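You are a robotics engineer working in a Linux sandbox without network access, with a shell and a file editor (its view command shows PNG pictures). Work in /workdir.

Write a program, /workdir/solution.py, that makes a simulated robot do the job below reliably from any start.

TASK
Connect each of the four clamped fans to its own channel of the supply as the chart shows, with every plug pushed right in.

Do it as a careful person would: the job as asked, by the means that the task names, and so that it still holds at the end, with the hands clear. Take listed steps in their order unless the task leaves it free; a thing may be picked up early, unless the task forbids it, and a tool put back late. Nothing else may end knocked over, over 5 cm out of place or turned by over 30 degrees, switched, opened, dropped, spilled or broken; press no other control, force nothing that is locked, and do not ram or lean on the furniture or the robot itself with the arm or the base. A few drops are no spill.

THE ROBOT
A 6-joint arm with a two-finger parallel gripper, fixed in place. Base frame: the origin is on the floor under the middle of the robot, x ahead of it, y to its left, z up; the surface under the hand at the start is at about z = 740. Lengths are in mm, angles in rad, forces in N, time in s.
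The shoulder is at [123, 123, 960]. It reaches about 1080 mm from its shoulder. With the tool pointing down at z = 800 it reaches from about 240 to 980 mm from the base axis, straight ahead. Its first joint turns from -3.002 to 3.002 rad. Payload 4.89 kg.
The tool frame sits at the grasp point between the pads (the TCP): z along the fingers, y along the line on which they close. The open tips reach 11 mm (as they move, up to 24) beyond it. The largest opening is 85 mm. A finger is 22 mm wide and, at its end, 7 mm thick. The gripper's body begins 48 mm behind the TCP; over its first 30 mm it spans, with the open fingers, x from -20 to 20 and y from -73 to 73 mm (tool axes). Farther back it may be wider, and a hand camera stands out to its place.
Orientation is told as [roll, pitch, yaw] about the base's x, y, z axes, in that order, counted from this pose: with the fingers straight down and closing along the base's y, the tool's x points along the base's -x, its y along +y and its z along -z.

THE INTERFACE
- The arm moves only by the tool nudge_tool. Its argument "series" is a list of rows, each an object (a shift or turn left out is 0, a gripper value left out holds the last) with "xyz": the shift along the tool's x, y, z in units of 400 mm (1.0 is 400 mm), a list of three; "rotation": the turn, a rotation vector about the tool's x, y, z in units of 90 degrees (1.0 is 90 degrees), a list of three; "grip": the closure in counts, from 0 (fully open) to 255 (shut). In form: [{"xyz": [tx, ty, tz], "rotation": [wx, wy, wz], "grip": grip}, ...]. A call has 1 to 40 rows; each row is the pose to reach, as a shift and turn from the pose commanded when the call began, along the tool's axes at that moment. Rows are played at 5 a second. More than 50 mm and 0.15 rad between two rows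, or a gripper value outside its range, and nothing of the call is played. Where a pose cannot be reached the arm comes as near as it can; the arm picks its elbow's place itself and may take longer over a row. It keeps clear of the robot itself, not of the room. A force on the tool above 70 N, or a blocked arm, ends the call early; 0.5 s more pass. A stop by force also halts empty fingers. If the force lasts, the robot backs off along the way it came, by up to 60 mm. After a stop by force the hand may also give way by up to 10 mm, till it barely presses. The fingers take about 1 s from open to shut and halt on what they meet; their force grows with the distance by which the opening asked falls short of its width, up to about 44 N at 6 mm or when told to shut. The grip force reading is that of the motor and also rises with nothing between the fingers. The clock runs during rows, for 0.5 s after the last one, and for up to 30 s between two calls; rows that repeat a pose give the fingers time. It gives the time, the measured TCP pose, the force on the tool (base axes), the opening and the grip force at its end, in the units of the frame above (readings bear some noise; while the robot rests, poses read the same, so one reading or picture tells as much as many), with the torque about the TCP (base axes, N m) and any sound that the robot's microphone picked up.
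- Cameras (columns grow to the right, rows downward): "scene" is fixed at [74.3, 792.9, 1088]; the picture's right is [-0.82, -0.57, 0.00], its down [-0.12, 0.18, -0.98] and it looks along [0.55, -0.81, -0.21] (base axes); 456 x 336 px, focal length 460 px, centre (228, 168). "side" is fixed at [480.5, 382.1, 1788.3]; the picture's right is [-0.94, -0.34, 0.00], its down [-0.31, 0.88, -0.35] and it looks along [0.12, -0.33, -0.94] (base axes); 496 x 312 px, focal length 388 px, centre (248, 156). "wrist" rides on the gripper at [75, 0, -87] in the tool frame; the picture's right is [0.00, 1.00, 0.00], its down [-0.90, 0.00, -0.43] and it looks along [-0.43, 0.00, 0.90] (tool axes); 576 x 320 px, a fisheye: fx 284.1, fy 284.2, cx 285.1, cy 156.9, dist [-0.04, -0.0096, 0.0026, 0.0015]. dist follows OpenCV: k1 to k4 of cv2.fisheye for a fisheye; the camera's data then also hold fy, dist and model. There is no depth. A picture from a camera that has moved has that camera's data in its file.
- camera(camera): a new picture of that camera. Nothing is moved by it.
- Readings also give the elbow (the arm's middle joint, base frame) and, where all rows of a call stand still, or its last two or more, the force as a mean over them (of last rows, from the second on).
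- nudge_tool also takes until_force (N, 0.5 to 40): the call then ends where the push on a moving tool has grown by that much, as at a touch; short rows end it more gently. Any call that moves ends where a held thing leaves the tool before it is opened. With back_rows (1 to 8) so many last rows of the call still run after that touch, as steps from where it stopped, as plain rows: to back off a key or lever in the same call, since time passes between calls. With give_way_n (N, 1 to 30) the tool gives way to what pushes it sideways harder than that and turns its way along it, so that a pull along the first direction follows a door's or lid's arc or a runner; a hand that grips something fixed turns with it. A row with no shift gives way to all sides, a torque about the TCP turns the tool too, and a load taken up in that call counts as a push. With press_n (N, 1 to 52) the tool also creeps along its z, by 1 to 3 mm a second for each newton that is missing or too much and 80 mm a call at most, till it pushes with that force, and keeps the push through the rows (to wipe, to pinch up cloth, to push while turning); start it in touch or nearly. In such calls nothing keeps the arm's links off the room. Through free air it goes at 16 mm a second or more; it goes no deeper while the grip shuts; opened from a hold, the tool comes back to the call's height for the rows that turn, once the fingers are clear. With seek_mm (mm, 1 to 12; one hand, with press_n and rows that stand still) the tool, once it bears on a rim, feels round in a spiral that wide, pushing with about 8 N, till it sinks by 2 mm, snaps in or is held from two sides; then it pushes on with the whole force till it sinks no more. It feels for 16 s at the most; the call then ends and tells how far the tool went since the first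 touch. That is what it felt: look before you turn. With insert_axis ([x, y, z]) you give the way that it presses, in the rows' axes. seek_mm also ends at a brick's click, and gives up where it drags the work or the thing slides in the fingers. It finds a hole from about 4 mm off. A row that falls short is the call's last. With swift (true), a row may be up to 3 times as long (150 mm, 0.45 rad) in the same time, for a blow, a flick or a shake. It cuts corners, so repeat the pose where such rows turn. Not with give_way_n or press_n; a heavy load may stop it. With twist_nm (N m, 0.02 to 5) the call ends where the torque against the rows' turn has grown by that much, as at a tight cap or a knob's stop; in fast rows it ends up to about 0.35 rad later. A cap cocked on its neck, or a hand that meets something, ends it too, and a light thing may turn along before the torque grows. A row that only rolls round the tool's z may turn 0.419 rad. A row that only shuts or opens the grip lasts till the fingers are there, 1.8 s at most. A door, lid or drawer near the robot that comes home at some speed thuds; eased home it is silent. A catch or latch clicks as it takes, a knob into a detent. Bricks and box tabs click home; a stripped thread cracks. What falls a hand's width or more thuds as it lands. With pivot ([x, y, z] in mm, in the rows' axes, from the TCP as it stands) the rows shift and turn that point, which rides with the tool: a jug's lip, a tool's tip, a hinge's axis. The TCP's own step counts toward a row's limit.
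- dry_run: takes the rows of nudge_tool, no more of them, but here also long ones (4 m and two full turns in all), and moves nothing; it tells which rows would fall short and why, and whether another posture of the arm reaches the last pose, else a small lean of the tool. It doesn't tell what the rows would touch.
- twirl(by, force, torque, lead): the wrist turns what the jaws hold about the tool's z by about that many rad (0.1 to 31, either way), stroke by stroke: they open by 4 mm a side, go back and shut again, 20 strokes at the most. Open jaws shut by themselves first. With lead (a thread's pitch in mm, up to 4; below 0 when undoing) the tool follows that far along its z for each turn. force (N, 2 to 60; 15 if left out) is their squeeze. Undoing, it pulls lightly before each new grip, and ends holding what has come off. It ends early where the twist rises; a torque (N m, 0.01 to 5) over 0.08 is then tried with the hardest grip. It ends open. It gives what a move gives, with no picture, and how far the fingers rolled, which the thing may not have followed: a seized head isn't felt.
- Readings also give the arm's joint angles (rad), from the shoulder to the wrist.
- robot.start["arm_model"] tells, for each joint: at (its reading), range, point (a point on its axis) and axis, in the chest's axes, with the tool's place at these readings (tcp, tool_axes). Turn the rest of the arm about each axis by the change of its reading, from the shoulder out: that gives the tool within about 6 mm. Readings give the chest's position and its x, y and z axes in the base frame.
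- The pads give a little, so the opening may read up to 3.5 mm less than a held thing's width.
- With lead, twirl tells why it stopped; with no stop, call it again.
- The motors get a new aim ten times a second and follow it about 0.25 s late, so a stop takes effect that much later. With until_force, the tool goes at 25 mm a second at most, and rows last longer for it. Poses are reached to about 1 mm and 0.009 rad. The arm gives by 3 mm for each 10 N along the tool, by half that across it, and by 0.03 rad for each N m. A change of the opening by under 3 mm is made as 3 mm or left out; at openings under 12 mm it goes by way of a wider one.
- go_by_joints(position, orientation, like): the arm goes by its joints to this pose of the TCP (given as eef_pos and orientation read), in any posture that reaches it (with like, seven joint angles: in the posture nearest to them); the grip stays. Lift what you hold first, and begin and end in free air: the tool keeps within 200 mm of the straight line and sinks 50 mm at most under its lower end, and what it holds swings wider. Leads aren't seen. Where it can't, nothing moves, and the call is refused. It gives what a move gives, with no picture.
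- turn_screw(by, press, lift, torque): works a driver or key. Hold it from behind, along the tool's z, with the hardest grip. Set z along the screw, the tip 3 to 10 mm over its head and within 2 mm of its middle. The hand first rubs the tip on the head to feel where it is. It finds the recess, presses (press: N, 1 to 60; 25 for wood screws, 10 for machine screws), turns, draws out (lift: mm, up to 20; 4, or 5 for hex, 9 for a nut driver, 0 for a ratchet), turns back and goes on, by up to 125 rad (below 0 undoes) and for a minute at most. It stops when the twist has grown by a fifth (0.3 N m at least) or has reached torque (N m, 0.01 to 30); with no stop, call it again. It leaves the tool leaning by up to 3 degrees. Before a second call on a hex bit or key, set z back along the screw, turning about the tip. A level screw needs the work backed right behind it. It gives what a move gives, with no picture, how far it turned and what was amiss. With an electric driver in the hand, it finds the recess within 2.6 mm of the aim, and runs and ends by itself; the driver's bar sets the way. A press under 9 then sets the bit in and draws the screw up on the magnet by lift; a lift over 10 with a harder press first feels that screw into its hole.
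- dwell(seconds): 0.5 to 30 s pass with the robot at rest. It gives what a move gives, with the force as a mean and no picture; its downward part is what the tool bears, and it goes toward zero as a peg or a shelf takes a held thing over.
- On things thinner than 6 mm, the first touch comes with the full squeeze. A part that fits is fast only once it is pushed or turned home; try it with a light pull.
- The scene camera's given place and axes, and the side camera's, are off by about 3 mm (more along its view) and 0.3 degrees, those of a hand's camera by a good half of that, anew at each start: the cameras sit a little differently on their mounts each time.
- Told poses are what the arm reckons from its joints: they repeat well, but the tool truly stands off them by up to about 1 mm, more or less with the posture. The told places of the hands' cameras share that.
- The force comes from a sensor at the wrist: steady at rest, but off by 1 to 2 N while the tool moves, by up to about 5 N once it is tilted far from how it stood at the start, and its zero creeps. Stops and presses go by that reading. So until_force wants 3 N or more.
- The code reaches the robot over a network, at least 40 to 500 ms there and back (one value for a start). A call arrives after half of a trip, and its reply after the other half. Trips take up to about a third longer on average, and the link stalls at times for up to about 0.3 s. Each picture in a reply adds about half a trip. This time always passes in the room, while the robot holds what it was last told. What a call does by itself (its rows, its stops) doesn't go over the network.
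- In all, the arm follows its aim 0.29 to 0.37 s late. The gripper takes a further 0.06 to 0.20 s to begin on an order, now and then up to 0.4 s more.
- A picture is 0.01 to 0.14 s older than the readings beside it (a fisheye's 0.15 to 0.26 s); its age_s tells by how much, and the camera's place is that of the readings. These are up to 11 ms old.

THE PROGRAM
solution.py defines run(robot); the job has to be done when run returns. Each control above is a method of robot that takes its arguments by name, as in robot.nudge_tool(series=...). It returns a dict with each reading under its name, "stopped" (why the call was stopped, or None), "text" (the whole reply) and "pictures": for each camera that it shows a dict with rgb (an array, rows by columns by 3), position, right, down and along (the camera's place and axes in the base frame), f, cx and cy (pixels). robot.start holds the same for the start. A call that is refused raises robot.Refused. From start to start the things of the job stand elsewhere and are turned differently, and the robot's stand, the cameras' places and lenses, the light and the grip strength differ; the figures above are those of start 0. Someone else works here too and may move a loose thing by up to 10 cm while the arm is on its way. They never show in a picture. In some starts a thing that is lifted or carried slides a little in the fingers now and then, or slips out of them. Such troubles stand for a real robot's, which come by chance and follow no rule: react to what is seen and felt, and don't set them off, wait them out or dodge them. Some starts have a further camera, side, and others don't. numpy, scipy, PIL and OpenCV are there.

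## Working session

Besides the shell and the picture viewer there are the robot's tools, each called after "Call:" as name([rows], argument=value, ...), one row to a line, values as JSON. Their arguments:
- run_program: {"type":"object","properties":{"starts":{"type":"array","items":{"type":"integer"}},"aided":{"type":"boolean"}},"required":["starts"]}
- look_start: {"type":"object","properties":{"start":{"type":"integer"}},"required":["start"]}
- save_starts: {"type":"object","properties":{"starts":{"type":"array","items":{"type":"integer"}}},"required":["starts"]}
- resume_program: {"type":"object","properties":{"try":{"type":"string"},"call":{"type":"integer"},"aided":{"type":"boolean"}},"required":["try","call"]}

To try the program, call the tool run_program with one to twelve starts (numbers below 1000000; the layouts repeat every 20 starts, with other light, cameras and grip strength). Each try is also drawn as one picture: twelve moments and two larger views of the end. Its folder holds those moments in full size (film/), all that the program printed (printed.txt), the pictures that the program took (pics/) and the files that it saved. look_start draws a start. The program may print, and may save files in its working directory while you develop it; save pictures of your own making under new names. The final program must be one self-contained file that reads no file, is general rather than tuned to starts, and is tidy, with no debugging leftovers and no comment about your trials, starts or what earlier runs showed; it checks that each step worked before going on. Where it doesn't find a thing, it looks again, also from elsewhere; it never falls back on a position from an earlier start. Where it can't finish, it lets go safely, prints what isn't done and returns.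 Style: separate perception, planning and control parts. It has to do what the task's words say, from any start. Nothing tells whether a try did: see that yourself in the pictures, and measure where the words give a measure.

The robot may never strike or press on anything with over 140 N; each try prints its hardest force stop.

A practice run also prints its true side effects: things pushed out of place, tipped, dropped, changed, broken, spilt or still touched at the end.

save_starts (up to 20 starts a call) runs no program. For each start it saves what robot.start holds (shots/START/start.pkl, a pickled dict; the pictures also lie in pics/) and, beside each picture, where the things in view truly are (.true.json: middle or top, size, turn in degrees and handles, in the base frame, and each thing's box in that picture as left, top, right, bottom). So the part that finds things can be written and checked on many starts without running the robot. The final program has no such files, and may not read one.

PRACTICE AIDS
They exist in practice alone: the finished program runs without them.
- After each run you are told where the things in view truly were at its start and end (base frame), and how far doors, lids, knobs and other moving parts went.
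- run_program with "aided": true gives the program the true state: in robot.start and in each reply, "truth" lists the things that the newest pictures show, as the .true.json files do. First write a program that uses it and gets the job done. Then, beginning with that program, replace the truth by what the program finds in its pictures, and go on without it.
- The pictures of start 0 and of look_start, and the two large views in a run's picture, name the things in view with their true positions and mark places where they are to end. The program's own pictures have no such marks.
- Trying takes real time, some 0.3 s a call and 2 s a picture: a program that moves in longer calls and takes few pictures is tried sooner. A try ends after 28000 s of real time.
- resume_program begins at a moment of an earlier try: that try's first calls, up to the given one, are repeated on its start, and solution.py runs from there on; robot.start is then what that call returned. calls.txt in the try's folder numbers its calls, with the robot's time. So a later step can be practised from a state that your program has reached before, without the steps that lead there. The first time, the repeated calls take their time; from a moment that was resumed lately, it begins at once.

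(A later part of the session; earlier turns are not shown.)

View /workdir/v/a.png

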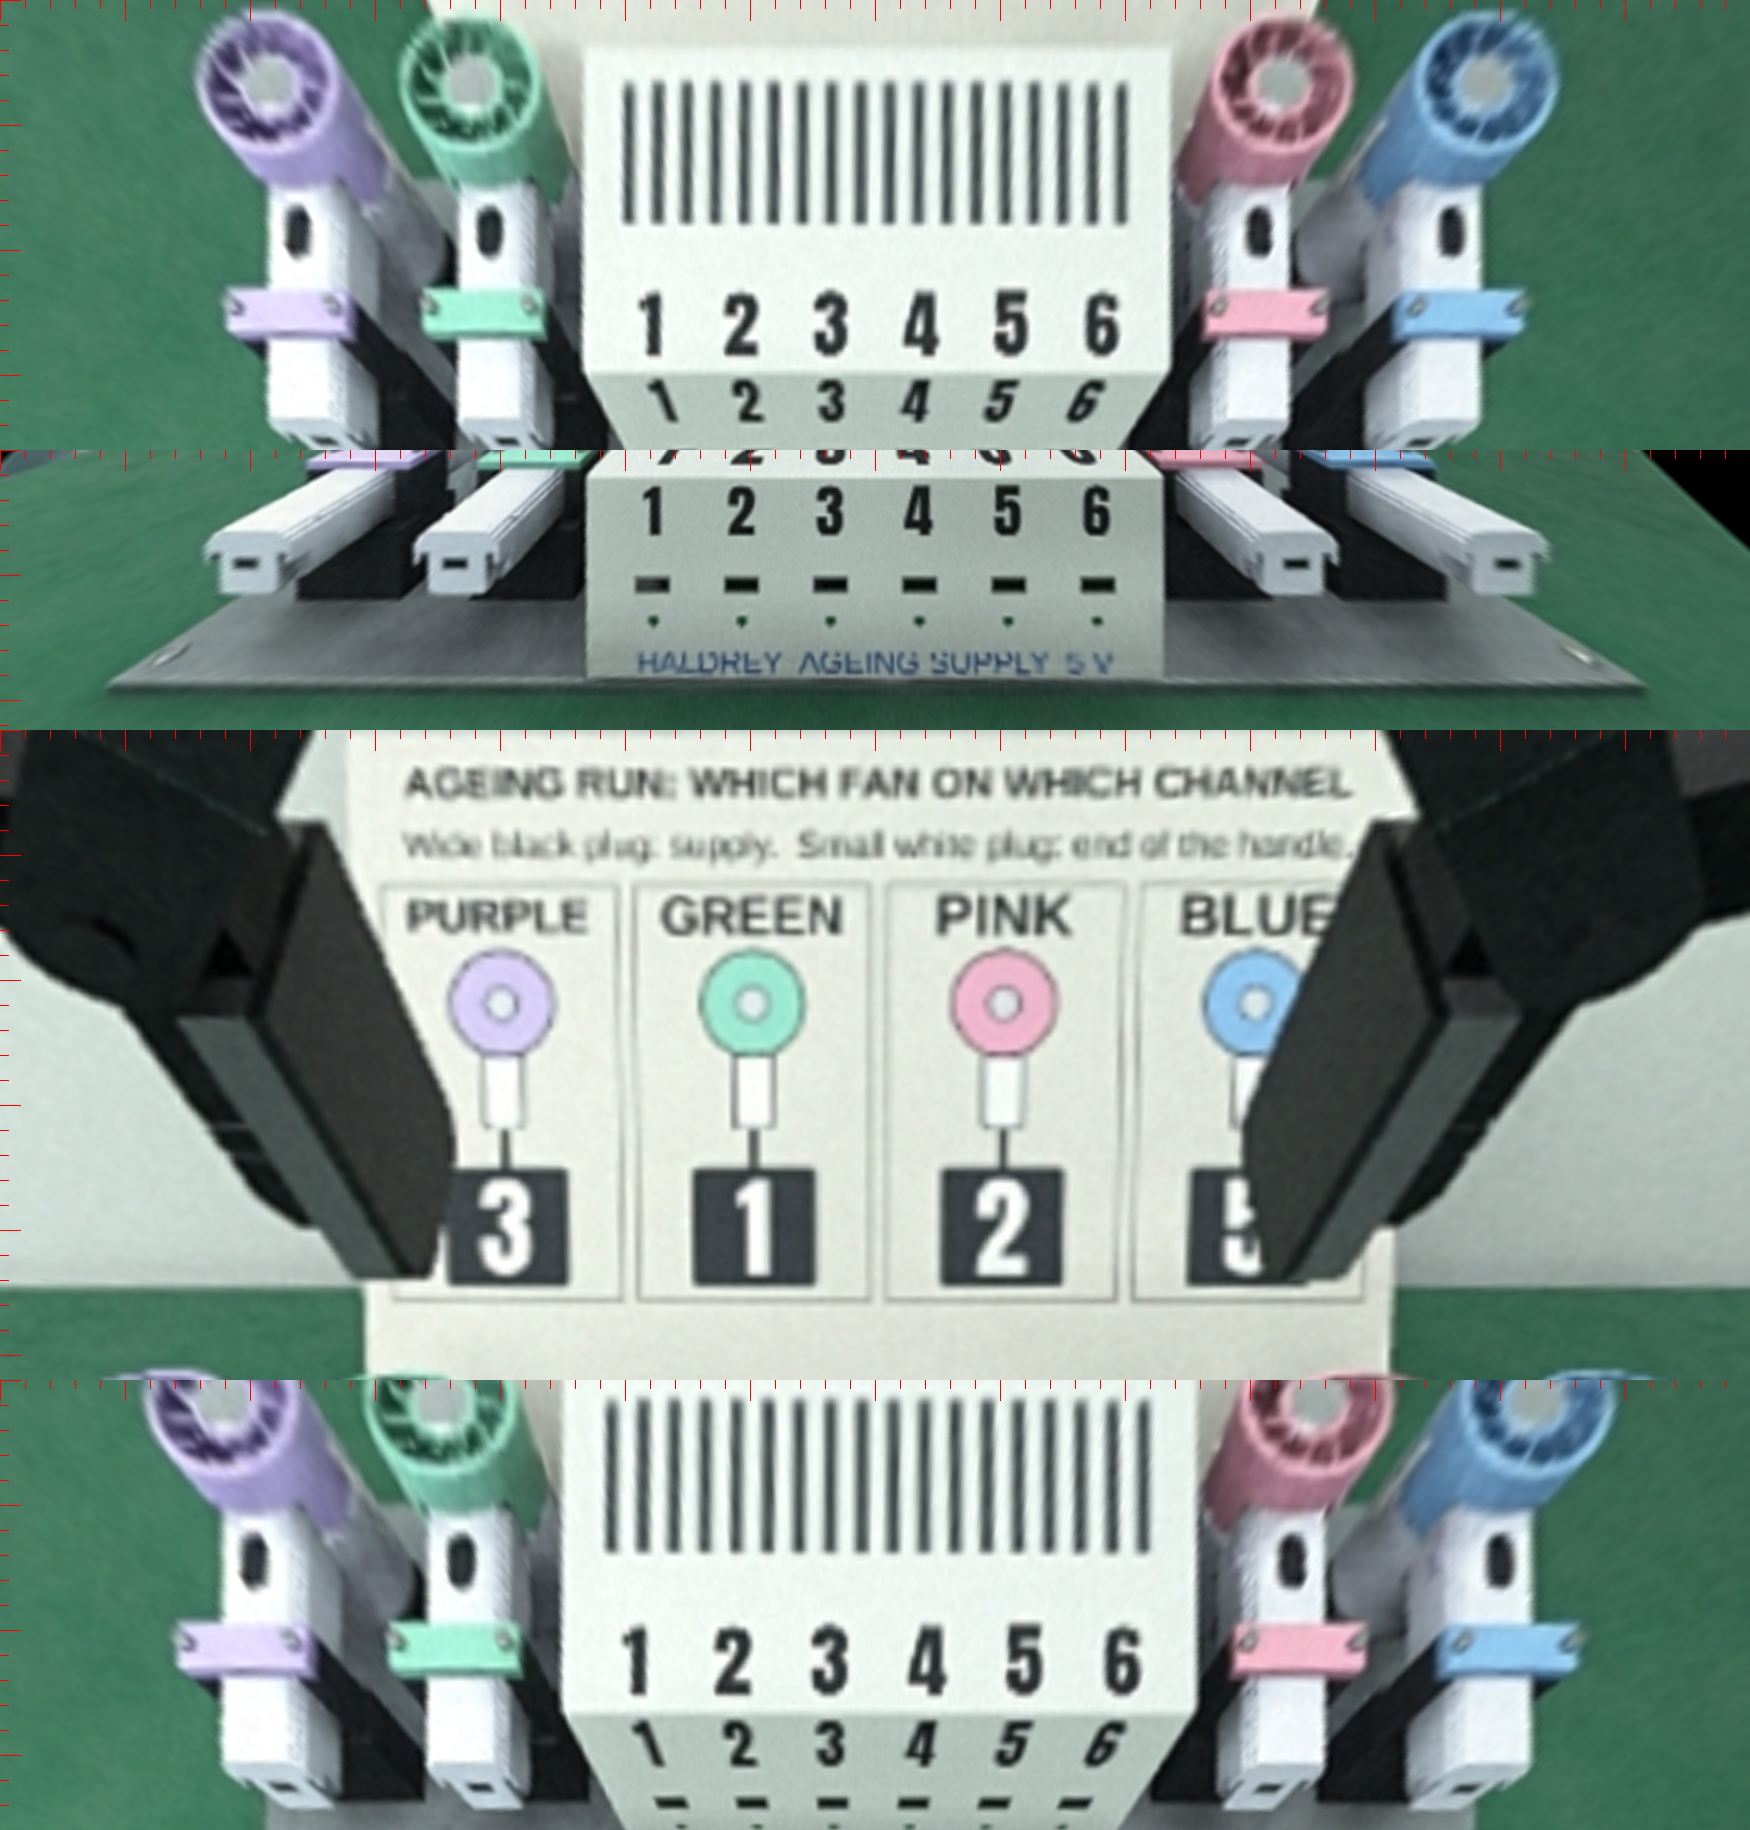

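```bash
mkdir -p /workdir/src; cd /workdir; cat > src/a_head.py <<'E'
"""Connects four clamped fans to the supply channels that the chart gives.

Lengths are in mm, angles in rad, forces in N. The rig's own frame has its origin on the
table under the middle of the supply's face, x into the supply, y to the left and z up.
"""
import itertools
from dataclasses import dataclass, replace

import cv2
import numpy as np
from scipy import ndimage, optimize
from scipy.spatial.transform import Rotation

# --------------------------------------------------------------------------------------
# Shapes of the things and of the hand
# --------------------------------------------------------------------------------------

TABLE_Z = 740.0
UP = np.array([0.0, 0.0, 1.0])

SUPPLY_DEPTH, SUPPLY_WIDTH, SUPPLY_TOP = 130.0, 234.0, 88.0
CHANNEL_Y = {n: 126.0 - 36.0 * n for n in range(1, 7)}
FAN_Y = (255.0, 170.0, -170.0, -255.0)
STRAP_X, STRAP_TOP = 42.0, 72.0
PLATE_WIDTH = 624.0
CHART_LEAN = np.radians(35)
CHART_FOOT = np.array([200.0, 0.0, 55.0])


def heading(angle):
    return np.array([np.cos(angle), np.sin(angle), 0.0])


def wrap(angle):
    return (angle + np.pi) % (2 * np.pi) - np.pi


def tool_axes(yaw=0.0, lean=0.0):
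    """The tool's axes with the fingers down, swung forward by lean, then turned by yaw."""
    return Rotation.from_euler("xyz", [0.0, -lean, yaw]).as_matrix() @ np.diag([-1.0, 1.0, -1.0])


@dataclass(frozen=True)
class Frame:
    """An upright frame on the table."""
    x: float
    y: float
    yaw: float

    @property
    def axes(self):
        return np.column_stack([heading(self.yaw), heading(self.yaw + np.pi / 2), UP])

    def to_base(self, points):
        return np.asarray(points, float) @ self.axes.T + [self.x, self.y, TABLE_Z]

    def from_base(self, points):
        return (np.asarray(points, float) - [self.x, self.y, TABLE_Z]) @ self.axes

E
cat > src/b_view.py <<'E'

# --------------------------------------------------------------------------------------
# Perception: the hand camera
# --------------------------------------------------------------------------------------

class View:
    """A fisheye picture together with the place it was taken from."""

    def __init__(self, picture):
        self.rgb = np.asarray(picture["rgb"], np.float32)
        self.grey = self.rgb.mean(axis=2)
        self.origin = np.array(picture["position"], float)
        u, _, vt = np.linalg.svd([picture["right"], picture["down"], picture["along"]])
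        self.axes = u @ vt
        self.focal = np.array([picture["f"], picture.get("fy", picture["f"])], float)
        self.centre = np.array([picture["cx"], picture["cy"]], float)
        self.bend = np.append(np.asarray(picture["dist"], float)[::-1], 1.0)

    def project(self, points):
        local = (np.asarray(points, float) - self.origin) @ self.axes.T
        radius = np.hypot(local[..., 0], local[..., 1]) + 1e-9
        angle = np.arctan2(radius, local[..., 2])
        scale = angle * np.polyval(self.bend, angle ** 2) / radius
        return local[..., :2] * scale[..., None] * self.focal + self.centre

    def rays(self, pixels):
        offset = (np.asarray(pixels, float) - self.centre) / self.focal
        bent = np.linalg.norm(offset, axis=-1, keepdims=True) + 1e-9
        angle = bent
        for _ in range(8):
            angle = bent / np.polyval(self.bend, angle ** 2)
        return np.concatenate([offset * np.sin(angle) / bent, np.cos(angle)], axis=-1) @ self.axes

    def on_plane(self, pixels, point, normal):
        """Where the pixels' rays meet the plane through the point."""
        rays = self.rays(pixels)
        return self.origin + rays * (((point - self.origin) @ normal) / (rays @ normal))[..., None]

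    def sample(self, image, points):
        """The values of an image of this view at a two-dimensional array of points."""
        pixels = self.project(points).astype(np.float32)
        return cv2.remap(image, pixels[..., 0], pixels[..., 1], cv2.INTER_LINEAR)


def lattice(origin, row_axis, rows, column_axis, columns):
    """Points on a plane, at the given distances along its two axes."""
    return (np.asarray(origin, float) + np.asarray(rows)[:, None, None] * np.asarray(row_axis)
            + np.asarray(columns)[None, :, None] * np.asarray(column_axis))


X_AXIS, Y_AXIS = np.eye(3)[:2]

E
cat > src/c_rig.py <<'E'

# --------------------------------------------------------------------------------------
# Perception: the supply, the sockets and the chart
# --------------------------------------------------------------------------------------

def supply_top_pattern(step):
    """The white top of the supply with its vents and numbers; rows run along the rig's x."""
    x, y = np.meshgrid(np.arange(0, SUPPLY_DEPTH, 0.5), np.arange(0, SUPPLY_WIDTH, 0.5)
                       - SUPPLY_WIDTH / 2, indexing="ij")
    vents = (x > 60) & (x < 117) & (abs(y) < 104) & (abs(y % 11.6 - 5.8) < 2.3)
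    numbers = (x > 7) & (x < 33) & (abs(y) < 108) & (abs(y % 36 - 18) < 6)
    pattern = (1 - 0.9 * vents - 0.6 * numbers).astype(np.float32)
    return cv2.resize(cv2.GaussianBlur(pattern, (0, 0), 3), None, fx=0.5 / step, fy=0.5 / step,
                      interpolation=cv2.INTER_AREA)


def find_supply(view):
    """The rig's frame, roughly, from the pattern on the supply's top; None if it isn't seen."""
    step = 2.0
    pattern = supply_top_pattern(step)
    span = np.arange(-440, 440, step)
    middle = view.on_plane(view.centre, (TABLE_Z + SUPPLY_TOP) * UP, UP)
    best_score, best = 0.55, None
    for yaw in np.radians(np.arange(-40, 41, 2)):
        points = lattice(middle, heading(yaw), span, heading(yaw + np.pi / 2), span)
        top = view.sample(view.grey, points)
        fine = top - cv2.GaussianBlur(top, (0, 0), 12)
        _, score, _, (column, row) = cv2.minMaxLoc(
            cv2.matchTemplate(fine, pattern, cv2.TM_CCOEFF_NORMED))
        if score > best_score:
            corner = points[row, column] - step / 2 * (heading(yaw) + heading(yaw + np.pi / 2))
            front = corner + SUPPLY_WIDTH / 2 * heading(yaw + np.pi / 2)
            best_score, best = score, Frame(front[0], front[1], yaw)
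    log("supply", best, best_score)
    return best

E
cat > t1.py <<'E'
import pickle,time
log=print
for f in 'a_head b_view c_rig'.split(): exec(open(f'src/{f}.py').read())
L=pickle.load(open('runs/002_start0/log.pkl','rb'))
for i in (0,1,2): find_supply(View(L[i]['pic']))
for s in range(20):
    d=pickle.load(open(f'shots/{s}/start.pkl','rb')); t=time.time(); find_supply(View(d['pictures']['wrist']))
print(time.time()-t)
E
python3 t1.py
```

```text
supply Frame(x=np.float64(210.28526823356964), y=np.float64(140.48673461747921), yaw=np.float64(-0.6981317007977318)) 1.0
supply Frame(x=np.float64(335.0099586047017), y=np.float64(132.10858627847557), yaw=np.float64(-0.6981317007977318)) 1.0
supply Frame(x=np.float64(338.71380006744647), y=np.float64(253.99966432892964), yaw=np.float64(-0.6981317007977318)) 1.0
supply Frame(x=np.float64(208.20925838065466), y=np.float64(-63.90247572806598), yaw=np.float64(-0.6981317007977318)) 1.0
supply Frame(x=np.float64(139.11958210877515), y=np.float64(-5.360240655498899), yaw=np.float64(-0.6981317007977318)) 1.0
supply Frame(x=np.float64(133.55207821770955), y=np.float64(195.04031531109268), yaw=np.float64(-0.6981317007977318)) 1.0
supply Frame(x=np.float64(-45.68467864691954), y=np.float64(398.20135477420683), yaw=np.float64(-0.6981317007977318)) 1.0
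supply Frame(x=np.float64(82.20167706718678), y=np.float64(-324.78525859350333), yaw=np.float64(-0.6981317007977318)) 1.0
supply Frame(x=np.float64(114.04392106929933), y=np.float64(380.78028164198855), yaw=np.float64(-0.6981317007977318)) 1.0
supply Frame(x=np.float64(-44.05629433930389), y=np.float64(302.60089584158885), yaw=np.float64(-0.6981317007977318)) 1.0
supply Frame(x=np.float64(116.90184314886312), y=np.float64(241.70499049541314), yaw=np.float64(-0.6981317007977318)) 1.0
supply Frame(x=np.float64(72.29334366938153), y=np.float64(33.3171301699422), yaw=np.float64(-0.6981317007977318)) 1.0
supply Frame(x=np.float64(12.206255297156538), y=np.float64(356.5528250236241), yaw=np.float64(-0.6981317007977318)) 1.0
supply Frame(x=np.float64(11.171566510499844), y=np.float64(-143.5078671131359), yaw=np.float64(-0.6981317007977318)) 1.0
supply Frame(x=np.float64(93.92503315691721), y=np.float64(-113.2763959805481), yaw=np.float64(-0.6981317007977318)) 1.0
supply Frame(x=np.float64(208.212124328252), y=np.float64(233.73977126264083), yaw=np.float64(-0.6981317007977318)) 1.0
supply Frame(x=np.float64(-27.123220792779563), y=np.float64(345.5677148756178), yaw=np.float64(-0.6981317007977318)) 1.0
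supply Frame(x=np.float64(66.05158374828983), y=np.float64(-40.91317724753674), yaw=np.float64(-0.6981317007977318)) 1.0
supply Frame(x=np.float64(-56.66018428941011), y=np.float64(339.73636270612104), yaw=np.float64(-0.6981317007977318)) 1.0
supply Frame(x=np.float64(30.774432544496825), y=np.float64(-33.30689849767572), yaw=np.float64(-0.6981317007977318)) 1.0
supply Frame(x=np.float64(198.43935180186742), y=np.float64(237.96278942273523), yaw=np.float64(-0.6981317007977318)) 1.0
supply Frame(x=np.float64(37.84854122492258), y=np.float64(387.22963971524854), yaw=np.float64(-0.6981317007977318)) 1.0
supply Frame(x=np.float64(42.03297653964865), y=np.float64(-91.05884926819249), yaw=np.float64(-0.6981317007977318)) 1.0
1.2967586517333984
```

```bash
cd /workdir; python3 - <<'E'
s=open('src/c_rig.py').read()
s=s.replace("""        fine = top - cv2.GaussianBlur(top, (0, 0), 12)
""","""        fine = top - cv2.GaussianBlur(top, (0, 0), 12) + dither
""").replace("""    best_score, best = 0.55, None
""","""    dither = (np.indices((len(span), len(span))).sum(axis=0) % 2 * 4).astype(np.float32)
    best_score, best = 0.55, None
""").replace("Frame(front[0], front[1], yaw)","Frame(float(front[0]), float(front[1]), float(yaw))")
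open('src/c_rig.py','w').write(s)
E
python3 t1.py
```

```text
supply Frame(x=739.2013059889211, y=47.85217283295273, yaw=0.0) 0.8563387989997864
supply Frame(x=740.4421929849738, y=48.367037259463245, yaw=0.0) 0.9221042394638062
supply Frame(x=741.7530092147053, y=48.430545411475464, yaw=0.0) 0.7615049481391907
supply None 0.55
supply Frame(x=686.9266857008639, y=-51.06175465761453, yaw=0.0) 0.9085407853126526
supply Frame(x=692.8429851848778, y=98.4457885434628, yaw=0.0) 0.9028484225273132
supply None 0.55
supply None 0.55
supply None 0.55
supply None 0.55
supply None 0.55
supply Frame(x=789.7526411983982, y=-52.79456668699666, yaw=0.0) 0.8563898205757141
supply None 0.55
supply None 0.55
supply None 0.55
supply None 0.55
supply None 0.55
supply None 0.55
supply None 0.55
supply Frame(x=735.8969489498165, y=47.61574482400344, yaw=0.0) 0.5818343758583069
supply Frame(x=686.9051716854991, y=-99.94909708690247, yaw=0.0) 0.673186719417572
supply None 0.55
supply None 0.55
1.3260533809661865
```

```bash
cd /workdir; cat > src/g_arm.py <<'E'

# --------------------------------------------------------------------------------------
# Control: the arm
# --------------------------------------------------------------------------------------

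SHUT, WIDE_OPEN = 0.0, 85.0
GRIP_GAPS = (0.0, 11.2, 18.3, 25.1, 35.3, 52.4, 85.0)
GRIP_COUNTS = (255, 220, 200, 180, 150, 100, 0)


class Arm:
    """Moves the tool along straight lines and keeps track of the commanded pose."""

    def __init__(self, robot):
        self.robot = robot
        self.reading = robot.start
        self.aim, self.aim_axes = self.position, self.axes
        self.grip = 0

    @property
    def position(self):
        return np.array(self.reading["eef_pos"], float)

    @property
    def axes(self):
        turn = Rotation.from_euler("xyz", self.reading["orientation"])
        return turn.as_matrix() @ tool_axes()

    @property
    def gap(self):
        return float(self.reading["finger_gap"])

    @property
    def force(self):
        return np.array(self.reading["force"], float)

    def heard(self, sound):
        return sound in str(self.reading.get("heard", ""))

    def look(self):
        return View(self.robot.camera(camera="wrist")["pictures"]["wrist"])

    def move(self, position, axes=None, gap=None, step=45.0, settle=1, **stops):
        """Goes straight to a pose; returns whether it got there without being stopped."""
        position = np.array(position, float)
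        axes = self.aim_axes if axes is None else axes
        if gap is not None:
            self.grip = int(round(np.interp(gap, GRIP_GAPS, GRIP_COUNTS)))
        shift = self.aim_axes.T @ (position - self.aim)
        turn = Rotation.from_matrix(self.aim_axes.T @ axes).as_rotvec()
        count = int(max(1, np.ceil(np.linalg.norm(shift) / step), np.ceil(np.linalg.norm(turn) / 0.13)))
        count = min(count, 40 - settle)
        rows = [{"xyz": (shift * k / count / 400).tolist(),
                 "rotation": (turn * k / count / (np.pi / 2)).tolist(),
                 "grip": self.grip} for k in range(1, count + 1)]
        self.reading = self.robot.nudge_tool(series=rows + rows[-1:] * settle, **stops)
        stopped = bool(self.reading["stopped"])
        if stopped:
            line = (position - self.aim) / (np.linalg.norm(position - self.aim) + 1e-9)
            position = self.aim + line * (line @ (self.position - self.aim))
        self.aim, self.aim_axes = position, axes
        if stopped or np.linalg.norm(self.force) < 4:
            self._catch_up()
        return not stopped

    def _catch_up(self):
        """Takes the measured pose for the commanded one where the two have come apart."""
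        if np.linalg.norm(self.position - self.aim) > 2.5:
            self.aim = self.position
        if Rotation.from_matrix(self.axes.T @ self.aim_axes).magnitude() > 0.025:
            self.aim_axes = self.axes

    def shift(self, by, **options):
        return self.move(self.aim + by, **options)

    def set_gap(self, gap):
        self.move(self.aim, gap=gap, settle=2)

E
cat > dev_tail.py <<'E'

# ---- development wrapper ----
import pickle as _pickle, time as _time, traceback as _tb
np.set_printoptions(precision=2, suppress=True, linewidth=200)
_LOG=[]; _TAG=['']
def log(*a): print('   ',*a)
def tag(t): _TAG[0]=t
class _Rec:
    def __init__(s,r):
        s._r=r; s.start=r.start; s.Refused=r.Refused; s.last=r.start; s.n=0
    def __getattr__(s,name):
        f=getattr(s._r,name)
        def call(**kw):
            l=f(**kw); s.n+=1
            if name=='camera':
                _LOG.append(dict(name=_TAG[0],n=s.n,pic=l['pictures'][kw['camera']],p=np.array(s.last['eef_pos']),o=s.last['orientation'],gap=s.last['finger_gap'],truth=l.get('truth')))
                tr=l.get('truth')
                print(f'[{s.n}] pic {len(_LOG)-1} {_TAG[0]}')
            elif 'eef_pos' in l:
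                s.last=l
                print(f"[{s.n}] t={l['t']} {l['eef_pos']} {l['orientation']} F{l['force']} gap {l['finger_gap']} {l.get('heard','')} {(l['stopped'] or '')[:70]}")
            return l
        return call
_run=run
def run(robot):
    t=_time.time()
    try: _run(_Rec(robot))
    finally:
        _pickle.dump(_LOG,open('log.pkl','wb')); print('real',round(_time.time()-t),'cpu',round(_time.process_time()))
        for l in _SUM: print(l)
_SUM=[]
E
cat > e5.py <<'E'
def run(robot):
    arm=Arm(robot)
    arm.move([720,0,1100],tool_axes(0,0.35)); tag('over'); rig=find_supply(arm.look())
    arm.move(rig.to_base([-40,0,260]),tool_axes(rig.yaw,0.9)); tag('chart'); arm.look()
    arm.move(rig.to_base([-50,0,150]),tool_axes(rig.yaw,0.6)); tag('sockets'); arm.look()
    for y in (212,-212):
        arm.move(rig.to_base([-50,y,130]),tool_axes(rig.yaw,0.6)); tag('fans'); arm.look()
    for y in (-160,160):
        arm.move(rig.to_base([-255,y,343]),tool_axes(rig.yaw,0)); tag('survey'); tr=arm.robot.camera(camera='wrist')['truth']
    pl=[t for t in tr if 'plug' in t['name']]
    for t in pl[2:5]:
        a=np.radians(t['yaw']+90)
        arm.move(np.array(t['centre'])+[0,0,115]+25*heading(a),tool_axes(a,0),gap=30); tag('hover'); arm.look()
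E
cat src/a_head.py src/b_view.py src/c_rig.py src/g_arm.py e5.py dev_tail.py > solution.py
```

```text
(no output)
```

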